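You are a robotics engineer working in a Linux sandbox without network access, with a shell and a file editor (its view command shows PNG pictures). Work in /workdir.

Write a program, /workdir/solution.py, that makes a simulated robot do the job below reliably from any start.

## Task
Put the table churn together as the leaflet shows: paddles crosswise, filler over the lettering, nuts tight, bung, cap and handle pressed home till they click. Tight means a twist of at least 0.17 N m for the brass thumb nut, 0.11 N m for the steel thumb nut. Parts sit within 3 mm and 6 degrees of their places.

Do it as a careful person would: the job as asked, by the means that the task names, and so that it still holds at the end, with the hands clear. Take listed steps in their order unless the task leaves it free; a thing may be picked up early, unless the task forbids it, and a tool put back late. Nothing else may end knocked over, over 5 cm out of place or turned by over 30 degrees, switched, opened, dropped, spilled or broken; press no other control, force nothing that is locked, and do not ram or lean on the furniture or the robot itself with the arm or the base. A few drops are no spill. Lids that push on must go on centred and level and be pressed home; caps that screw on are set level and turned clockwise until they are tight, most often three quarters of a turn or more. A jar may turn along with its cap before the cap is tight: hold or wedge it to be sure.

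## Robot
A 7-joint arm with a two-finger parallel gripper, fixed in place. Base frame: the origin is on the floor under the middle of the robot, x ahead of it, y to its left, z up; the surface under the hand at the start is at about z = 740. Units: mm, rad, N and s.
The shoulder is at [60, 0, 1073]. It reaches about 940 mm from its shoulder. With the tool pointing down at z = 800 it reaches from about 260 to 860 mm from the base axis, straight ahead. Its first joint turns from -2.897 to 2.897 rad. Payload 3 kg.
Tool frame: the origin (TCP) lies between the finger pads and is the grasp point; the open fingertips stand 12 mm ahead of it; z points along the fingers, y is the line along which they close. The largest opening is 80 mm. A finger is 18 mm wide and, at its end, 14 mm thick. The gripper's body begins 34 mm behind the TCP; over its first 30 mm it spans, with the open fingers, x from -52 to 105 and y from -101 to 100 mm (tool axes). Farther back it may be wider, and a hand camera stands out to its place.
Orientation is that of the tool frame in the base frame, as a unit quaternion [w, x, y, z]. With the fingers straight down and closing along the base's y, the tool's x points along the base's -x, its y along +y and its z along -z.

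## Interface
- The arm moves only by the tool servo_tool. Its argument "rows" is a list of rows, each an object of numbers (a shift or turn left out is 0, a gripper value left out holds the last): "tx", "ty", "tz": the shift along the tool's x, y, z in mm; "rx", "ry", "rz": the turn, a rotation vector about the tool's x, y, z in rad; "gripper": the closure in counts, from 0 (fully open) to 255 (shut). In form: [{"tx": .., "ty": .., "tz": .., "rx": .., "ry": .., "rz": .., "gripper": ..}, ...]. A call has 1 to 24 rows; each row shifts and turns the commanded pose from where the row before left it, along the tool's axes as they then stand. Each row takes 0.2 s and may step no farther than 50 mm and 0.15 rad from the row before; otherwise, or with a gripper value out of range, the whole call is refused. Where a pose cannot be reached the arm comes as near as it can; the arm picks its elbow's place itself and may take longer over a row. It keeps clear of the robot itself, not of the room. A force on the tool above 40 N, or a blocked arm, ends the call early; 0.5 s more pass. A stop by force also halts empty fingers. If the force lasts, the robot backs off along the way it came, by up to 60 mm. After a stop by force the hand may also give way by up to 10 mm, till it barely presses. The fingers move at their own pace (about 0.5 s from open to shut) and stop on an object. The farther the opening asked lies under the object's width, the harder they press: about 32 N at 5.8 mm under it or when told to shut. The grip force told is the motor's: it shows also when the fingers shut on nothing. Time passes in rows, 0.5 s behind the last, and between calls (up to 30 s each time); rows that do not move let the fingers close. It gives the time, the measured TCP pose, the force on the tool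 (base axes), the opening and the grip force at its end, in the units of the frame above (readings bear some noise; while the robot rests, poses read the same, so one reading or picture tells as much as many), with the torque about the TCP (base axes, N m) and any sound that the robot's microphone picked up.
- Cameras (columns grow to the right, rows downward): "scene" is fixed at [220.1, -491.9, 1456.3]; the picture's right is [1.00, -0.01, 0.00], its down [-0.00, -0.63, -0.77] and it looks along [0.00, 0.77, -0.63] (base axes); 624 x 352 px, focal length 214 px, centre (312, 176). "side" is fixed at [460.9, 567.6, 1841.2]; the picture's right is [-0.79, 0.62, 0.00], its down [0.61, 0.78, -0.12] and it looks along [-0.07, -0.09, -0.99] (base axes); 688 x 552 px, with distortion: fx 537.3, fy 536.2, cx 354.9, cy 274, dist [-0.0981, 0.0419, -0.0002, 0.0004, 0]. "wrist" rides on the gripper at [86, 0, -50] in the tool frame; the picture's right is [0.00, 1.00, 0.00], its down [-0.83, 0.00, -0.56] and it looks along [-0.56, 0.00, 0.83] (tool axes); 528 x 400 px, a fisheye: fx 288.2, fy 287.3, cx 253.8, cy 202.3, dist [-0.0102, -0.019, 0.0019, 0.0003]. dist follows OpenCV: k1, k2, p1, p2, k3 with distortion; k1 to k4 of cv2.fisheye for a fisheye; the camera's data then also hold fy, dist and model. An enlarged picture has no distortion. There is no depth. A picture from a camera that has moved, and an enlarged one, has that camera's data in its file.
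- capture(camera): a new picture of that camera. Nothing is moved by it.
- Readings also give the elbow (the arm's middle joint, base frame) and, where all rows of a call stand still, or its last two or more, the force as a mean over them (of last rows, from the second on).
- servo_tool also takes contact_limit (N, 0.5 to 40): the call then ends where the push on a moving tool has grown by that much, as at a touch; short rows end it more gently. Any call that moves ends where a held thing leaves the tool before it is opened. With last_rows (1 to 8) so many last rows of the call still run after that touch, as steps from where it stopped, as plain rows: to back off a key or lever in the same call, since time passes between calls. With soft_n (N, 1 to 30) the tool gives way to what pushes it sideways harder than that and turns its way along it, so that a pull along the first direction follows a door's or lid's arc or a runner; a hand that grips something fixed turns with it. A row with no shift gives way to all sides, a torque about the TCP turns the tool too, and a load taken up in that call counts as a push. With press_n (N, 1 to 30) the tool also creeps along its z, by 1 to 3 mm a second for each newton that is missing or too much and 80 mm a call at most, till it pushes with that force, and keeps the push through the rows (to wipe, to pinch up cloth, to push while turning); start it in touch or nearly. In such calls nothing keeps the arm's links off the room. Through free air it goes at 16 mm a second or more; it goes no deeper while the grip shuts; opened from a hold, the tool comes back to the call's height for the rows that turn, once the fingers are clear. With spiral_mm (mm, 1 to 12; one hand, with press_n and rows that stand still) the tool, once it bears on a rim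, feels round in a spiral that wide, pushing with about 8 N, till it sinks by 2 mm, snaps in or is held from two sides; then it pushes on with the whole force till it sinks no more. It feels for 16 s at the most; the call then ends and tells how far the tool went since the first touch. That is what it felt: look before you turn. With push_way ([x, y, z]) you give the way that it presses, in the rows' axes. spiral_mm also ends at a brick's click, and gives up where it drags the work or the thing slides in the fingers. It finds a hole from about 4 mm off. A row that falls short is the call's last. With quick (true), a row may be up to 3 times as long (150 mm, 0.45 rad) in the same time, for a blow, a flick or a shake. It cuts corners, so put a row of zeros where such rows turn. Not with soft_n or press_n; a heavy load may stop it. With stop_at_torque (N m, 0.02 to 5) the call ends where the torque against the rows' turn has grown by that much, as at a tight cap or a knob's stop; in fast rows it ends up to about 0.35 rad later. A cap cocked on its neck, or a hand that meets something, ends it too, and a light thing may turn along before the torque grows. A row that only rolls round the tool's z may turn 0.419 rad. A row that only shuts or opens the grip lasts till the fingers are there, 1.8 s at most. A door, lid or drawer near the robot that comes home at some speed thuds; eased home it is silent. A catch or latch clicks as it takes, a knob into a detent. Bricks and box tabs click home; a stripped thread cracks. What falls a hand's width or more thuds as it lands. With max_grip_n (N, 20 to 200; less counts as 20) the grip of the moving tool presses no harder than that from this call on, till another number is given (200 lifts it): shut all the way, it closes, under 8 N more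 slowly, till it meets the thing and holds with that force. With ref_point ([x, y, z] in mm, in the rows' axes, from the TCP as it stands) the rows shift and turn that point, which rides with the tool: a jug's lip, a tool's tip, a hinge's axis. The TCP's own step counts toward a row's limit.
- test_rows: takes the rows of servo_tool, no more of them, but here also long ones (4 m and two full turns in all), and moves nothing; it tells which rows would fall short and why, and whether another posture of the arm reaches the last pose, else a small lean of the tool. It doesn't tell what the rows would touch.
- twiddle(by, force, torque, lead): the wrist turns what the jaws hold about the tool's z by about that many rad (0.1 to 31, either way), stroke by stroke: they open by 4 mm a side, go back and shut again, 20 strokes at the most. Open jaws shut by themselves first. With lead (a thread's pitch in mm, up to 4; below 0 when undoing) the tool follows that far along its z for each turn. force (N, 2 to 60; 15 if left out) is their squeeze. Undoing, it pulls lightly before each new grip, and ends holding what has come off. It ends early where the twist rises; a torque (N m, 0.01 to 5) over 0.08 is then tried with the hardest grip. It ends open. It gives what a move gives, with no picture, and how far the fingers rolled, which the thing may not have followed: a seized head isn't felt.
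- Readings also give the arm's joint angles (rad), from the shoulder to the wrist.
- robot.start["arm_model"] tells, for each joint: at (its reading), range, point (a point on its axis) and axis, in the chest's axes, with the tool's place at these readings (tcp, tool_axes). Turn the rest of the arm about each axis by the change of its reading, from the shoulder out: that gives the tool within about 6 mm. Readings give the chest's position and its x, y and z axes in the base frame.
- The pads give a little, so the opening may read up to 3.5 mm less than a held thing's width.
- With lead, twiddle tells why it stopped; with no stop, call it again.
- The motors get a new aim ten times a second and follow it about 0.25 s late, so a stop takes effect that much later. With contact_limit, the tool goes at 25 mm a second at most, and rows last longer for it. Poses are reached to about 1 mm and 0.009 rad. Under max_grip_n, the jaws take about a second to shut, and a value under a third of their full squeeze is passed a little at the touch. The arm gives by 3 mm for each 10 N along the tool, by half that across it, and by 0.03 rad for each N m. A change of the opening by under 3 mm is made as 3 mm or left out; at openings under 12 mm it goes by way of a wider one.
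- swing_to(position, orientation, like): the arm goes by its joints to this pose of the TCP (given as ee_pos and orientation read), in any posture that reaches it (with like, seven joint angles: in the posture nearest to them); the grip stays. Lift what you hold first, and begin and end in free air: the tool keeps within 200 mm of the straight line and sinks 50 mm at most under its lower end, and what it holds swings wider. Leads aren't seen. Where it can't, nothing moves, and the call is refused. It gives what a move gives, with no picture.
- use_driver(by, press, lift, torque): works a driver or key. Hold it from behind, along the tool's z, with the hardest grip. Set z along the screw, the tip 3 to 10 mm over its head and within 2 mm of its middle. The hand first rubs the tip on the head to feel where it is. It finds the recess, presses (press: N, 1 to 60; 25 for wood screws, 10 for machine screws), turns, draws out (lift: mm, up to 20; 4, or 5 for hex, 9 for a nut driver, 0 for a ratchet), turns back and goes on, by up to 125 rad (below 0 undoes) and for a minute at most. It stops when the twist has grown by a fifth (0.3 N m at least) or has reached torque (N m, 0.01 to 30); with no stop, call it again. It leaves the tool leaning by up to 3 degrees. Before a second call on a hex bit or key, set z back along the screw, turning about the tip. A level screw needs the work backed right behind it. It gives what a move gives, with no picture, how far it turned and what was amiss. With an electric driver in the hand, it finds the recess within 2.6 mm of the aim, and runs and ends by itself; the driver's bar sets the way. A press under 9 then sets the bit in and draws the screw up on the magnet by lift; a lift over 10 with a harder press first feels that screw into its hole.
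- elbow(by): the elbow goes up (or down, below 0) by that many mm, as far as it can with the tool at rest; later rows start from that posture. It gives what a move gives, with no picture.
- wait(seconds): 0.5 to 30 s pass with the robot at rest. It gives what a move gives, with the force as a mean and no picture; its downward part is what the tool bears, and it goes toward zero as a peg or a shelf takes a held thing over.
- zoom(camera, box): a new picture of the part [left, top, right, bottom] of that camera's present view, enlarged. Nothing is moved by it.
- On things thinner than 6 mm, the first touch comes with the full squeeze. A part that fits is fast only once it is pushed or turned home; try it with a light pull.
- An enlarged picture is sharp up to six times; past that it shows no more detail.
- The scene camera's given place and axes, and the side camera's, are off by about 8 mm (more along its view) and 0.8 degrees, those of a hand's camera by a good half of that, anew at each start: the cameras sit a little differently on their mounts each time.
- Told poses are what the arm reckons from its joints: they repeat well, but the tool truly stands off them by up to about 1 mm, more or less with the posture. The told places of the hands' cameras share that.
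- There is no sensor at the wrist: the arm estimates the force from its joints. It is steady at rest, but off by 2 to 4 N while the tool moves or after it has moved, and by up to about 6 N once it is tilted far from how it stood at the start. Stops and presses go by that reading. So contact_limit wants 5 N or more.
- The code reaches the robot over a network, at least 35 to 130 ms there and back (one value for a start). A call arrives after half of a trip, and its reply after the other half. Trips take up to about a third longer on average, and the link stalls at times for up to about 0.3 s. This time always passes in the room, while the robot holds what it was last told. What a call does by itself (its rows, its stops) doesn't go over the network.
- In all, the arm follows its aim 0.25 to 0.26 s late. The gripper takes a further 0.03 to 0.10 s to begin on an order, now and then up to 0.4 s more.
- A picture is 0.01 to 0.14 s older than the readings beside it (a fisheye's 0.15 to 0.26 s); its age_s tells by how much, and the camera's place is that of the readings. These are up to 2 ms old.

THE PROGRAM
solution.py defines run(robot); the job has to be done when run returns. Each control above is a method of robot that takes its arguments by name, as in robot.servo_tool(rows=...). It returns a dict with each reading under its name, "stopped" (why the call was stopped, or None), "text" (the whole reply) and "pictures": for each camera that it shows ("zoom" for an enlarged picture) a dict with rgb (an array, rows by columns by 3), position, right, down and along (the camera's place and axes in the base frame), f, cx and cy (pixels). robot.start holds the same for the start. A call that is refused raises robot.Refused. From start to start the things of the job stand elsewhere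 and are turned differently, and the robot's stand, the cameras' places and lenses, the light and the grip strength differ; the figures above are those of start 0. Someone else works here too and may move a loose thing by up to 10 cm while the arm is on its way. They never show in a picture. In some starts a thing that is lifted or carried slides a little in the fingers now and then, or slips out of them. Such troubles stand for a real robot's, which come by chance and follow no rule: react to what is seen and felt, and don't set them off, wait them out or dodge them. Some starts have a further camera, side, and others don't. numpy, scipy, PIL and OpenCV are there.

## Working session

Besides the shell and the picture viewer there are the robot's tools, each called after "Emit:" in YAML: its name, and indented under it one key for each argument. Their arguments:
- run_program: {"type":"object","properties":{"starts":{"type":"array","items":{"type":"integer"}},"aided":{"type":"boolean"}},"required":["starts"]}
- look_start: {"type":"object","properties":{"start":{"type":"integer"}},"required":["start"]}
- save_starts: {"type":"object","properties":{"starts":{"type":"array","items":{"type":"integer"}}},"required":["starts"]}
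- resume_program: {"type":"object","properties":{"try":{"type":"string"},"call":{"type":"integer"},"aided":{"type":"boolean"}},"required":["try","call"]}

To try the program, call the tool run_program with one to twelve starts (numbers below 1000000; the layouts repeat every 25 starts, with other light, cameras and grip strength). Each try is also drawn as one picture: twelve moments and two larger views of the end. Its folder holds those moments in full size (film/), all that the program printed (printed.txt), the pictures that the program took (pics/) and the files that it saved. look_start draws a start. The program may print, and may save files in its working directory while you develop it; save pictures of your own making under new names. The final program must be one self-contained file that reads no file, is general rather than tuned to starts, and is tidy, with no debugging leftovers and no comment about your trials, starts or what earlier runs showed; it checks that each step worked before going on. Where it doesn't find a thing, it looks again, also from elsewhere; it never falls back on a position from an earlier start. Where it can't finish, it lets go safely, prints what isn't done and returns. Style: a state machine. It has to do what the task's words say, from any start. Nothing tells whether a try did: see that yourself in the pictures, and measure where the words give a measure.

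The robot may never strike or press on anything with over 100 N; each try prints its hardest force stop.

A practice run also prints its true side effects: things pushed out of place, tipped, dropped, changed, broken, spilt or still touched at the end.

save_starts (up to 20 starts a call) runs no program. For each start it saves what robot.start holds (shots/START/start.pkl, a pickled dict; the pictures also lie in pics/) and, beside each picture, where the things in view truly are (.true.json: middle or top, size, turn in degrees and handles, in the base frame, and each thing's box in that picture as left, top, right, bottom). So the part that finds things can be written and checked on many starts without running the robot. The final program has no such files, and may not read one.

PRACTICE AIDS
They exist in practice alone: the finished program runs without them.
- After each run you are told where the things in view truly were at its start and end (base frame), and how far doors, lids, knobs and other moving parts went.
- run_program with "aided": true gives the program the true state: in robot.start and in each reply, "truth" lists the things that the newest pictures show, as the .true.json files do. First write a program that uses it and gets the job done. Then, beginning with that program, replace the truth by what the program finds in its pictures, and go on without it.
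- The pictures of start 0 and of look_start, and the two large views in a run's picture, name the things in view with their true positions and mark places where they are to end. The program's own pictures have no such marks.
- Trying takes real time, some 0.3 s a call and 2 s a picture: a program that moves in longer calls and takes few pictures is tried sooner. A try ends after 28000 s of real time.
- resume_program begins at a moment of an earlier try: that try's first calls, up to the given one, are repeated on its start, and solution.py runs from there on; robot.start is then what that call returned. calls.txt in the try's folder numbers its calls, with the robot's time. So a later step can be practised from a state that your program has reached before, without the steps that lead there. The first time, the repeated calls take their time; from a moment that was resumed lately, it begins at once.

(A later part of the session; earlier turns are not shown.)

View /workdir/pics/m.png

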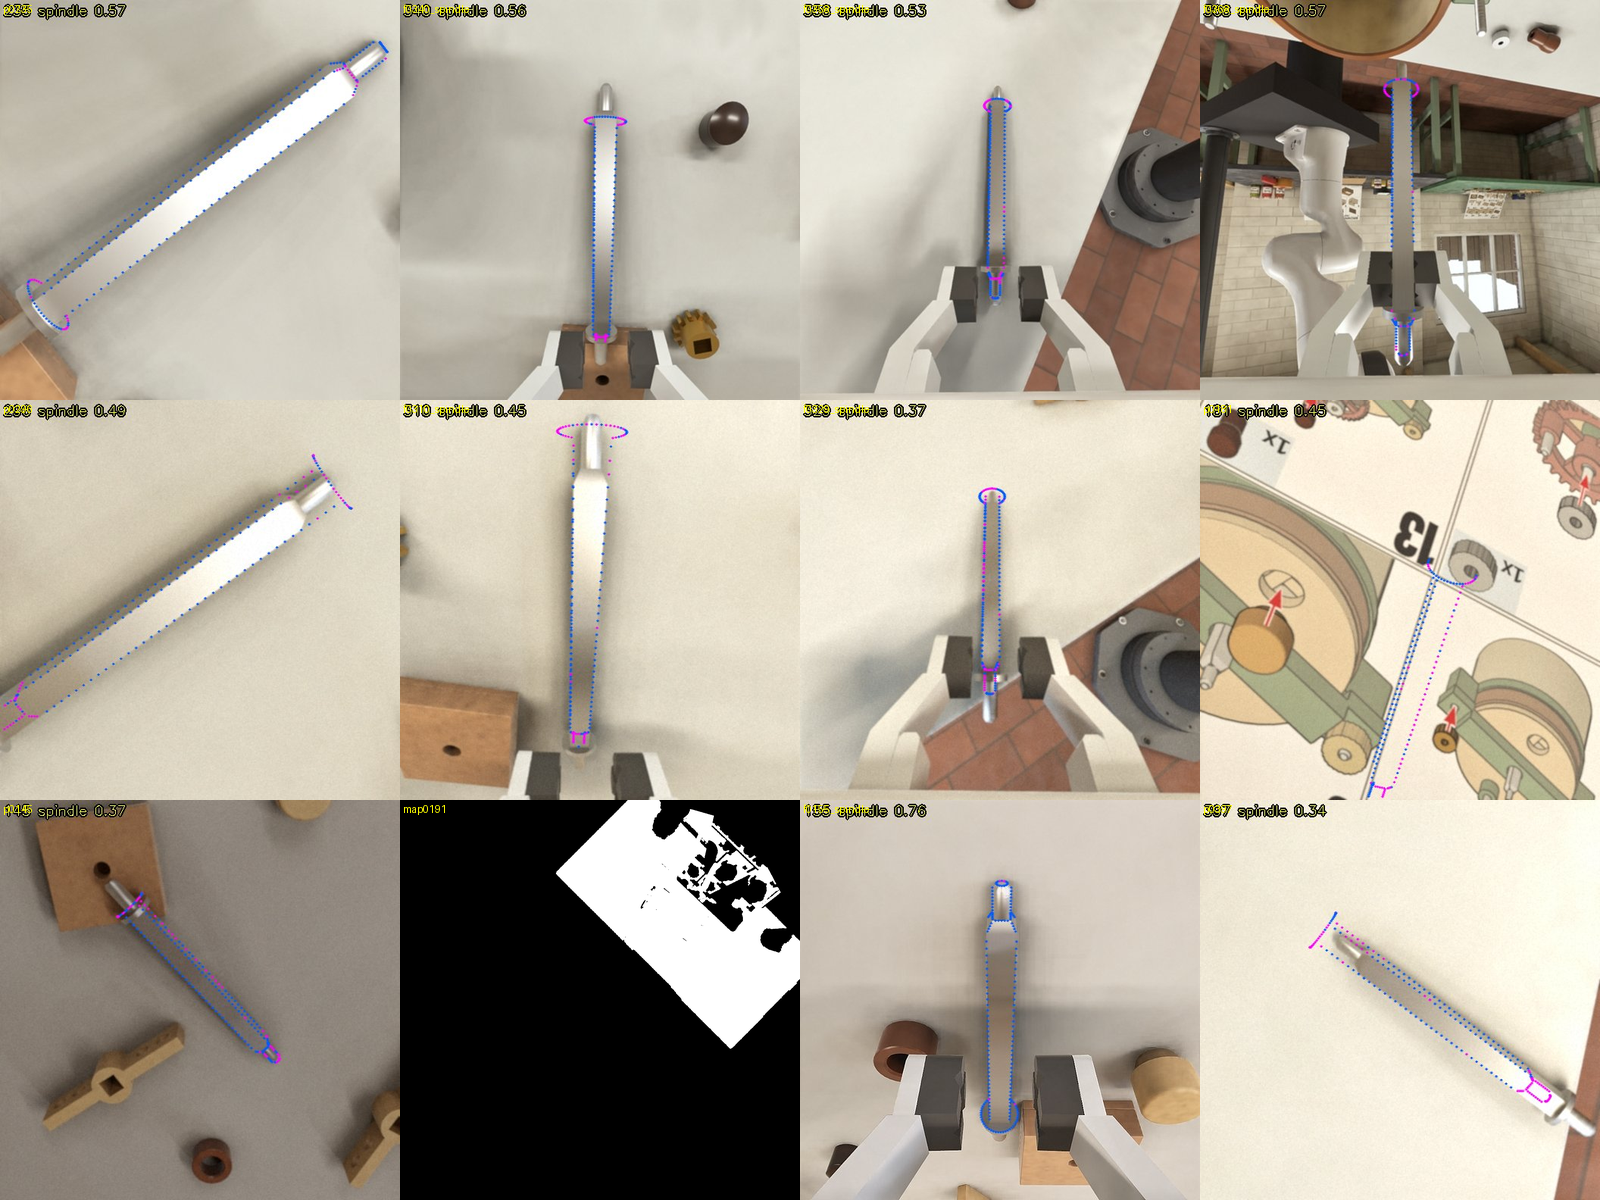

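```bash
cd /workdir/src; wc -l *; cat p0_base* p3_arm*
```

```text
  109 p0_base.py
  297 p1_shapes.py
  198 p2_vision.py
  256 p3_arm.py
  129 p4_parts.py
  146 p5_table.py
  875 p6_job.py
 2010 total
"""Puts the table churn together in the leaflet's order, with the wrist camera as the only eye.

Every part has an edge model that is fitted to enlarged pictures: on the table, in the hand and
on the churn.  A state machine takes each part through find, pick, mount, secure and check.
Units are mm, rad, N and s.  A pose is a 4 x 4 matrix; a part's z axis points up when it is mounted.
"""
import copy
from contextlib import suppress
from dataclasses import dataclass
from enum import Enum, auto
from functools import lru_cache
from itertools import islice, product

import cv2
import numpy as np
from scipy.ndimage import gaussian_filter1d
from scipy.optimize import linear_sum_assignment
from scipy.spatial import cKDTree
from scipy.spatial.transform import Rotation

TABLE = 740.0
X, Y, Z = np.eye(3)
QUARTER = np.pi / 2


class Trouble(Exception):
    """A step didn't go as planned."""


# ---------------------------------------------------------------- poses

def rotation(vector):
    return cv2.Rodrigues(np.asarray(vector, float))[0]


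def rotation_vector(axes):
    return cv2.Rodrigues(np.ascontiguousarray(axes))[0].ravel()


def squared_up(axes):
    """The nearest true rotation."""
    u, _, vt = np.linalg.svd(np.asarray(axes, float))
    return u @ vt


def pose(place=(0, 0, 0), axes=np.eye(3)):
    result = np.eye(4)
    result[:3, :3], result[:3, 3] = axes, place
    return result


def rigid(frame):
    """The frame without the rounding errors that long chains of products pile up."""
    return pose(frame[:3, 3], squared_up(frame[:3, :3]))


def turn(axis, angle):
    return pose(axes=rotation(axis * angle))


def standing(place, yaw):
    return pose(place, rotation(Z * yaw))


def inverse(frame):
    return pose(-frame[:3, 3] @ frame[:3, :3], frame[:3, :3].T)


def apply(frame, points):
    return np.asarray(points, float) @ frame[:3, :3].T + frame[:3, 3]


def shifted(frame, shift):
    return pose(frame[:3, 3] + shift, frame[:3, :3])


def spun(frame, angle):
    """The frame turned about the vertical through its origin."""
    return pose(frame[:3, 3], rotation(Z * angle) @ frame[:3, :3])


def yaw_of(frame):
    return np.arctan2(frame[1, 0] - frame[0, 1], frame[0, 0] + frame[1, 1])


def tilt_of(frame):
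    return np.arccos(np.clip(frame[2, 2], -1, 1))


def wrapped(angle, period=2 * np.pi):
    return (angle + period / 2) % period - period / 2


def unit(vector):
    return vector / (np.linalg.norm(vector, axis=-1, keepdims=True) + 1e-12)


def heading(angle):
    return np.array([np.cos(angle), np.sin(angle), 0.0])


def around(count, span=2 * np.pi):
    return np.arange(count) * span / count


def spaced(low, high, pitch):
    return np.linspace(low, high, int(np.ceil(abs(high - low) / pitch)) + 1)


# ---------------------------------------------------------------- the arm

SHOULDER = np.array([60.0, 0.0, 1073.0])
UPPER_ARM, FOREARM, FULL_STRETCH, EASY_STRETCH = 326.6, 392.8, 712.0, 700.0
TWIST_RANGE = (-2.0, 3.57)
DOWN = turn(Y, np.pi)
OPEN, TIPS = 80.0, 12.0
SINKING = 10.0      # mm a row: slow enough for a force stop to be gentle
UPPER_HAND = (Block((20, 94), (-18, 18), (-90, -45)), Block((94, 107), (-18, 18), (-90, -60)),
              Block((-52, -20), (-50, 50), (-100, -45)), Block((-62, 62), (-104, 104), (-150, -100)))


def bearing(point):
    return np.arctan2(point[1] - SHOULDER[1], point[0] - SHOULDER[0])


def distance_out(point):
    return np.hypot(point[0] - SHOULDER[0], point[1] - SHOULDER[1])


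def place_at(angle, distance, z=TABLE):
    return SHOULDER * (1, 1, 0) + distance * heading(angle) + z * Z


def pointing_down(place, yaw, lean=0.0):
    """A tool pose; at yaw = bearing the camera is on the robot's side, and a lean lowers it."""
    return standing(place, yaw) @ turn(Y, -lean) @ DOWN


def arm_points(tool):
    """Flange, wrist and elbow with the elbow up, and the bend between forearm and tool."""
    along = tool[:3, 2]
    flange = tool[:3, 3] - 207 * along
    out = heading(bearing(flange))
    wrist = flange - 88 * unit(np.cross(along, np.cross(Z, out)))
    span = np.linalg.norm(wrist - SHOULDER)
    slope = np.arcsin((wrist[2] - SHOULDER[2]) / span)
    slope -= np.arccos(min(1, (span ** 2 + FOREARM ** 2 - UPPER_ARM ** 2) / (2 * span * FOREARM)))
    elbow = wrist - FOREARM * (np.cos(slope) * out + np.sin(slope) * Z)
    return flange, wrist, elbow, slope - 0.21 - np.arctan2(along[2], along @ out)


def stretch(tool):
    return np.linalg.norm(arm_points(tool)[1] - SHOULDER)


def to_polar(tool):
    """Bearing, distance, height, twist about the vertical and the two tilts of a tool pose."""
    place = tool[:3, 3]
    axes = (turn(Z, -bearing(place)) @ tool @ DOWN)[:3, :3]
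    tilt = unit(np.cross(Z, axes[:, 2])) * tilt_of(axes)
    twist = wrapped(yaw_of(rotation(-tilt) @ axes) - np.mean(TWIST_RANGE)) + np.mean(TWIST_RANGE)
    return np.array([bearing(place), distance_out(place), place[2], twist, *tilt[:2]])


def from_polar(polar):
    angle, distance, z, twist, *tilt = polar
    return standing(place_at(angle, distance, z), angle) @ pose(axes=rotation([*tilt, 0])) @ turn(Z, twist) @ DOWN


def in_reach(tool, limit=FULL_STRETCH):
    return (270 < stretch(tool) <= limit and arm_points(tool)[3] > -0.42
            and TWIST_RANGE[0] < to_polar(tool)[3] < TWIST_RANGE[1])


def drawn_in(tool, limit):
    """The pose moved toward the shoulder's axis as far as the arm is too short for it."""
    for _ in range(3):
        tool = shifted(tool, -max(stretch(tool) - limit, 0) * heading(bearing(tool[:3, 3])))
    return tool


def arc(start, goal, limit):
    """The way round the shoulder from start to goal."""
    a, b = to_polar(start), to_polar(goal)
    b[0] = a[0] + wrapped(b[0] - a[0])
    return lambda share: drawn_in(from_polar(a + share * (b - a)), limit)


def straight(start, goal):
    swing = rotation_vector(start[:3, :3].T @ goal[:3, :3])
    return lambda share: pose(start[:3, 3] + share * (goal[:3, 3] - start[:3, 3]), start[:3, :3] @ rotation(share * swing))


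def gap(a, b):
    """Distance and angle between two poses."""
    return np.linalg.norm(a[:3, 3] - b[:3, 3]), np.linalg.norm(rotation_vector(a[:3, :3].T @ b[:3, :3]))


def rows_through(poses):
    steps = [inverse(a) @ b for a, b in zip(poses, poses[1:])]
    return [dict(zip(('tx', 'ty', 'tz', 'rx', 'ry', 'rz'), map(float, (*s[:3, 3], *rotation_vector(s[:3, :3])))))
            for s in steps]


def grip_row(opening):
    return {'gripper': round(255 * (1 - min(opening, OPEN) / OPEN))}


@lru_cache(maxsize=None)
def hand_boxes(opening):
    return np.array([(b.x, b.y, b.z) for b in (*hand_shape(opening).solids, *UPPER_HAND)], float)


def height_over_table(tool, opening):
    return tool[2, 3] + (hand_boxes(round(opening)) * tool[2, :3, None]).min(2).sum(1).min() - TABLE


def clearance(tool, opening, cloud, load=None):
    """The least distance of hand, wrist and load from the obstacle points and the table, up to 22 mm."""
    boxes, least = hand_boxes(round(opening)), height_over_table(tool, opening) + 1
    if load is not None:
        boxes = np.concatenate([boxes, [np.c_[load.min(0), load.max(0)]]])
        least = min(least, apply(tool, load)[:, 2].min() - TABLE)
    local = apply(inverse(tool), cloud)
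    for axis, low, high in zip(range(3), boxes[..., 0].min(0), boxes[..., 1].max(0)):
        local = local[abs(local[:, axis] - (low + high) / 2) < (high - low) / 2 + 22]
    outside = np.maximum(np.maximum(boxes[..., 0] - local[:, None], local[:, None] - boxes[..., 1]), 0)
    least = min(least, np.sqrt((outside ** 2).sum(2).min(initial=22 ** 2)))
    joints = [tool[:3, 3] - 150 * tool[:3, 2], *arm_points(tool)[:3]] if least > 0 else []
    for a, b, radius in zip(joints, joints[1:], (55, 65, 75)):
        high = cloud[cloud[:, 2] > min(a[2], b[2]) - radius - 22] - a
        share = np.clip(high @ (b - a) / ((b - a) @ (b - a)), 0, 1)[:, None]
        least = min(least, np.linalg.norm(high - share * (b - a), axis=1).min(initial=1e3) - radius)
    return least


class Arm:
    """Moves the robot and takes its pictures."""

    def __init__(self, robot):
        self.robot, self.clicks = robot, 0
        self.lens = robot.start['pictures']['wrist']
        self._note(robot.start)
        self.told_mount = inverse(self.tool) @ self._camera(self.lens)
        if 'arm_model' in robot.start:
            axes = squared_up(np.array(robot.start['arm_model']['tool_axes']) @ robot.start['chest axes']).T
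            self.told_mount = inverse(pose(self.tool[:3, 3], axes)) @ self._camera(self.lens)
        self.mount = self.told_mount.copy()

    @staticmethod
    def _camera(picture):
        return pose(picture['position'], squared_up([picture['right'], picture['down'], picture['along']]).T)

    def _note(self, reply):
        w, x, y, z = reply['orientation']
        self.reply, self.tool = reply, pose(reply['ee_pos'], Rotation.from_quat([x, y, z, w]).as_matrix())
        self.opening = reply['grip_width']
        self.clicks += 'snap' in str(reply.get('heard')) or 'click' in str(reply.get('heard'))

    def call(self, control, **arguments):
        try:
            self._note(getattr(self.robot, control)(**arguments))
        except self.robot.Refused as refusal:
            raise Trouble(f'{control} was refused: {refusal}') from refusal
        return self.reply

    def grip(self, opening):
        self.call('servo_tool', rows=[grip_row(opening), {}])

    def spin(self, start, angle, opening):
        """One stroke on a free-running nut: back to the start, shut, turn clockwise and open."""
        count, back = int(np.ceil(angle / 0.4)), yaw_of(inverse(self.tool) @ start)
        rows = [{'rz': float(back / count)}] * count + rows_through([self.tool @ turn(Z, back), start])
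        rows += [{}, grip_row(0)] + [{'rz': float(angle / count)}] * count + [{}, {}, grip_row(opening)]
        if stopped := self.call('servo_tool', rows=rows)['stopped']:
            raise Trouble(f'the nut was not turned: {stopped}')

    def follow(self, path, speed=42.0, rest=1):
        """Runs along a path in free air, easing in and out and sinking slowly; speed is in mm a row."""
        shares = np.linspace(0, 1, 17)
        poses = [path(share) for share in shares]
        steps = [(*gap(a, b), a[2, 3] - b[2, 3]) for a, b in zip(poses, poses[1:])]
        costs = np.r_[0, np.cumsum(np.divide(steps, (speed, 0.13, SINKING)).max(1) + 1e-6)]
        calls = int(np.ceil(costs[-1] / 17))
        paces = np.r_[0, 0.25, 0.6, np.ones(max(0, int(np.ceil(costs[-1] / calls - 1.7)))), 0.6, 0.25]
        for index in range(calls):
            marks = np.interp((index + paces.cumsum() / paces.sum()) / calls * costs[-1], costs, shares)
            stopped = self.call('servo_tool', rows=rows_through([path(mark) for mark in marks]) + [{}] * rest)['stopped']
            if stopped:
                raise Trouble(f'a move was stopped: {stopped}')

    def move(self, goal, speed=20.0, rest=3):
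        """Goes straight to the goal; after a full rest it has to be there."""
        for _ in range(2):
            self.follow(straight(self.tool, goal), speed, rest)
            if rest < 3 or max(np.divide(gap(self.tool, goal), (3.5, 0.035))) < 1:
                return
        raise Trouble('the arm fell short of its goal')

    def lift_elbow(self):
        if abs(self.reply['joint angles'][2]) > 0.6:
            self.call('elbow', by=60.0)

    def swing(self, goal):
        """Goes by the joints, high over the table, into the plain posture with the elbow up, if there is a way."""
        angle, _, _, twist, *_ = to_polar(goal)
        x, y, z, w = Rotation.from_matrix(goal[:3, :3]).as_quat().tolist()
        with suppress(Trouble):
            self.call('swing_to', position=goal[:3, 3].tolist(), orientation=[w, x, y, z],
                      like=[float(angle), 0.3, 0.0, 1.9, 0.0, 1.0, float(-twist)])

    def travel(self, goal, cloud, load=None):
        """Goes up, across and down, no higher than the obstacles ask."""
        limit = max(EASY_STRETCH, min(stretch(self.tool), 718), stretch(goal))
        for height in max(self.tool[2, 3], goal[2, 3]) + np.arange(0, 320, 20):
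            a, b = (shifted(end, (height - end[2, 3]) * Z) for end in (self.tool, goal))
            across = arc(a, b, limit)
            count = int(max(np.divide(gap(a, b), (14, 0.12)))) + 2
            if all(clearance(across(share), self.opening, cloud, load) > 12 for share in np.linspace(0, 1, count)):
                break
        for end in (across(0), across(1)):
            if max(np.divide(gap(self.tool, end), (2, 0.02))) > 1 and gap(end, goal)[0] > 8:
                self.follow(arc(self.tool, end, limit))
                self.lift_elbow()
        self.follow(arc(self.tool, goal, limit + 1), rest=3)
        self.lift_elbow()
        if max(np.divide(gap(self.tool, goal), (15, 0.08))) > 1:
            raise Trouble('the arm does not get there')

    def feel(self, goal, limit=7.0, step=1.0):
        """Creeps toward the goal and tells whether it touched something on the way."""
        count = max(1, int(np.ceil(max(np.divide(gap(self.tool, goal), (step, 0.02))))))
        path = straight(self.tool, goal)
        rows = rows_through([path(share) for share in np.linspace(0, 1, count + 1)])
        for end in range((count - 1) % 24 + 1, count + 1, 24):
            if self.call('servo_tool', rows=rows[max(0, end - 24):end], contact_limit=limit)['stopped']:
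                return True
        return False

    def push(self):
        """Pushes straight down, harder each time, till a click has been heard."""
        for force in (14.0, 20.0, 26.0, 32.0):
            if not self.clicks:
                depth = 9 + 0.6 * force
                self.feel(shifted(self.tool, -depth * Z), force, depth / 23)

    def viewpoint(self, target, distance, yaw, slant):
        """The tool pose that looks at the target from that far, slanted so much from the vertical."""
        tool = pointing_down(target, yaw, slant - tilt_of(self.mount))
        return shifted(tool, target - apply(tool @ self.mount, distance * Z))

    def look(self, points=None, load=None):
        """An enlarged picture that takes in the points, or the widest one; a load is a shape and its pose in the hand."""
        frame, size, middle = np.array(self.lens['rgb'].shape[1::-1]), 380.0, np.array([self.lens['cx'], self.lens['cy']])
        if points is not None:
            seen = apply(inverse(self.tool @ self.mount), points)
            off_axis = np.arctan2(np.linalg.norm(seen[:, :2], axis=1), seen[:, 2])
            pixels = np.clip(middle + self.lens['f'] * off_axis[:, None] * unit(seen[:, :2]), 0, frame)
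            size, middle = np.clip(np.ptp(pixels, axis=0).max(), 88, size), (pixels.min(0) + pixels.max(0)) / 2
        corner = np.clip(middle - size / 2, 0, frame - size)
        picture = self.robot.zoom(camera='wrist', box=[float(v) for v in (*corner, *(corner + size))])['pictures']['zoom']
        self.tool = pose(self.tool[:3, 3], (self._camera(picture) @ inverse(self.told_mount))[:3, :3])
        return View(picture, self.tool, self.opening, self.mount, load)
```

```bash
cd /workdir/src; cat p4_parts*
```

```text
# ---------------------------------------------------------------- the parts and the leaflet's steps

@dataclass
class Pinch:
    """The line or face on which a leaning hand may take a part; with no axis to close along, it is round there."""
    low: tuple
    high: tuple
    width: float
    axis: np.ndarray = None
    play: float = 0.0       # how far off that axis the fingers may close on an upright part
    floor: float = 0.0      # the height of the part's own shoulder that the fingertips have to clear

    def points(self):
        return np.array(list(product(*[spaced(a, b, 1) for a, b in zip(self.low, self.high)])))


@dataclass(eq=False)
class Kind:
    """A sort of part and how it is gripped, in its own axes."""
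    name: str
    shape: Shape
    tint: tuple             # of its main body, against the table's colour
    area: float             # that it covers on the table
    symmetry: int = 0       # how often it matches itself in a turn; 0 if it is round
    width: float = 0.0      # between the fingers, for a grip from straight above
    grip: tuple = (0, 0)    # (x, z) of the tool's point in that grip
    grip_turns: int = 24    # how many ways round the fingers may take it so
    pinches: tuple = ()
    falls: tuple = ()       # (pitch, roll) of the other attitudes in which it comes to rest
    likeness: tuple = ()    # changes of pose after which it looks nearly the same

    def turns(self, count):
        """So many turns to the full circle, as far as they differ for this kind."""
        return around(max(1, count // self.symmetry), 2 * np.pi / self.symmetry) if self.symmetry else np.zeros(1)


def round_kind(name, shape, tint, area, width, grip, waist, falls, likeness=()):
    pinch = Pinch((0, 0, waist[0]), (0, 0, waist[1]), width)
    return Kind(name, shape, tint, area, 0, width, (0, grip), 24, (pinch,), falls, likeness)


def nut_kind(name, radius, height, tint, area, grip):
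    return round_kind(name, nut_shape(radius, height), tint, area, round(2 * radius - 0.6, 1), grip, (3, height),
                      (ON_SIDE, ON_HEAD), (pose(height * Z) @ turn(X, np.pi),))


PALE_WOOD, DARK_WOOD, BRASS, STEEL = (0.16, 0.3, -0.1), (0.46, 0.32, -0.9), (0.25, 0.65, -0.5), (0.03, 0.03, -0.4)
ON_SIDE, ON_HEAD = (QUARTER, 0), (np.pi, 0)
CROCK = Kind('crock', crock_shape(), (0.5, 0.42, -0.9), 14000, 2)
HOLDER = Kind('spindle holder', holder_shape(), (0.3, 0.28, -0.45), 3700, 4)
SPINDLE = Kind('spindle', spindle_shape(), STEEL, 1500, 4, 10, (0, 128), 4,
               (Pinch((0, -5, 110), (0, 5, 130), 10, X), Pinch((-5, 0, 110), (5, 0, 130), 10, Y)), ((1.61, 0),))
PADDLE = Kind('paddle', paddle_shape(), PALE_WOOD, 1300, 2, 24, (0, 22), 2,
              (Pinch((0, 0, 6), (0, 0, 24), 24, Y, 0.5),
               *[Pinch((26 * side, 0, 0), (50 * side, 0, 24), 8, Y) for side in (-1, 1)],
               *[Pinch((26 * side, -4, 12), (50 * side, 4, 12), 24, Z) for side in (-1, 1)]),
              ((QUARTER, QUARTER), (QUARTER, QUARTER + 0.16), (QUARTER, QUARTER - 0.16), ON_SIDE))
LID = Kind('lid', lid_shape(), PALE_WOOD, 13500, 1, 26, (30, 21.5), 2,
           (*[Pinch((15 * side, 0, 10), (35 * side, 0, BAR_TOP), 26, Y, 0, DISC_TOP) for side in (-1, 1)],
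            Pinch((0, POST_Y, 24), (0, POST_Y, 41), 8, None, 0, BAR_TOP)))
WHEEL = Kind('wheel', wheel_shape(), (0.8, 0.15, -1.0), 3600, 1, 20, (0, 22), 2,
             (Pinch((0, 0, 8), (0, 0, WHEEL_HUB), 20, Y, 0.5, 6.5),), (), tuple(turn(Z, a) for a in around(4)[1:]))
PINION = Kind('pinion', pinion_shape(), BRASS, 600, 4, 21, (0, 22), 24,
              (Pinch((0, 0, 0), (0, 0, 8), 28.4), Pinch((0, 0, 9), (0, 0, 20), 21, None, 0, 8)),
              (ON_SIDE, (1.85, 0), ON_HEAD), (turn(Z, -np.pi / 6), turn(Z, np.pi / 6)))
BRASS_NUT = nut_kind('brass nut', 11.45, 14, BRASS, 420, 16)
STEEL_NUT = nut_kind('steel nut', 10.45, 12, STEEL, 370, 15)
COLLAR = round_kind('collar', collar_shape(), DARK_WOOD, 550, 25.8, 15, (0, 14), (ON_SIDE,))
BUNG = round_kind('bung', bung_shape(), PALE_WOOD, 680, 29, 24, (8, 23), (ON_SIDE, ON_HEAD))
CAP = round_kind('cap', cap_shape(), (0.2, 0.1, -1.3), 280, 18, 16, (0, 13.5), (ON_SIDE, ON_HEAD))
HANDLE = round_kind('handle', handle_shape(), DARK_WOOD, 800, 21, 35, (24, 37), ((1.46, 0),))
STUD = stud_shape()


@dataclass(eq=False)
class Thing:
    kind: Kind
    frame: np.ndarray
    mounted: bool = False
    slack: float = 0.0      # the turns that a nut can still make freely

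    @property
    def place(self):
        return self.frame[:3, 3]

    @property
    def cloud(self):
        return apply(self.frame, self.kind.shape.cloud)


class Finish(Enum):
    REST = auto()       # set down on its seat
    SLIDE = auto()      # let go on the spindle, to slide down to its seat
    PRESS = auto()      # pressed home till it clicks
    RUN_DOWN = auto()   # turned till it nearly bears, so that the lid stays level
    TIGHTEN = auto()    # turned till it is tight, and its fellow after it


@dataclass
class Step:
    """A part goes to its seat on a base; it meets peg or hole at the height entry, both in the base's axes."""
    name: str
    kind: Kind
    base: Kind
    seat: tuple
    entry: float
    finish: Finish = Finish.REST
    proud: float = 0.0      # how far over its seat the fingers leave it
    torque: float = 0.0


HOLDER_FLOOR, FOOT, LID_SEAT = 4.3, 8.0, 100.0
STEPS = (
    Step('spindle', SPINDLE, CROCK, (0, 0, FOOT), BEARING_TOP),
    Step('first paddle', PADDLE, SPINDLE, (0, 0, FLANGE[1]), SPINDLE_LENGTH, Finish.SLIDE, 79),
    Step('collar', COLLAR, SPINDLE, (0, 0, FLANGE[1] + 24), SPINDLE_LENGTH, Finish.SLIDE, 62),
    Step('second paddle', PADDLE, SPINDLE, (0, 0, FLANGE[1] + 38), SPINDLE_LENGTH, Finish.SLIDE, 41),
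    Step('lid', LID, CROCK, (0, 0, LID_SEAT), FOOT + SPINDLE_LENGTH),
    Step('first brass nut', BRASS_NUT, LID, (STUD_X, 0, LUG_TOP), STUD_TOP - LID_SEAT, Finish.RUN_DOWN, 6.2),
    Step('second brass nut', BRASS_NUT, LID, (-STUD_X, 0, LUG_TOP), STUD_TOP - LID_SEAT, Finish.TIGHTEN, 6.2, 0.17),
    Step('bung', BUNG, LID, (0, FILLER_Y, 0), DISC_TOP, Finish.PRESS, 5),
    Step('pinion', PINION, SPINDLE, (0, 0, LID_SEAT + BAR_TOP - FOOT), SPINDLE_LENGTH),
    Step('cap', CAP, SPINDLE, (0, 0, 140), SPINDLE_LENGTH, Finish.PRESS, 2),
    Step('wheel', WHEEL, LID, (0, POST_Y, POST_BOSS), POST_TOP),
    Step('steel nut', STEEL_NUT, LID, (0, POST_Y, 43), POST_TOP, Finish.TIGHTEN, 6.2, 0.11),
    Step('handle', HANDLE, WHEEL, (CRANK_X, 0, CRANK_BOSS), CRANK_TOP, Finish.PRESS, 1),
)
```

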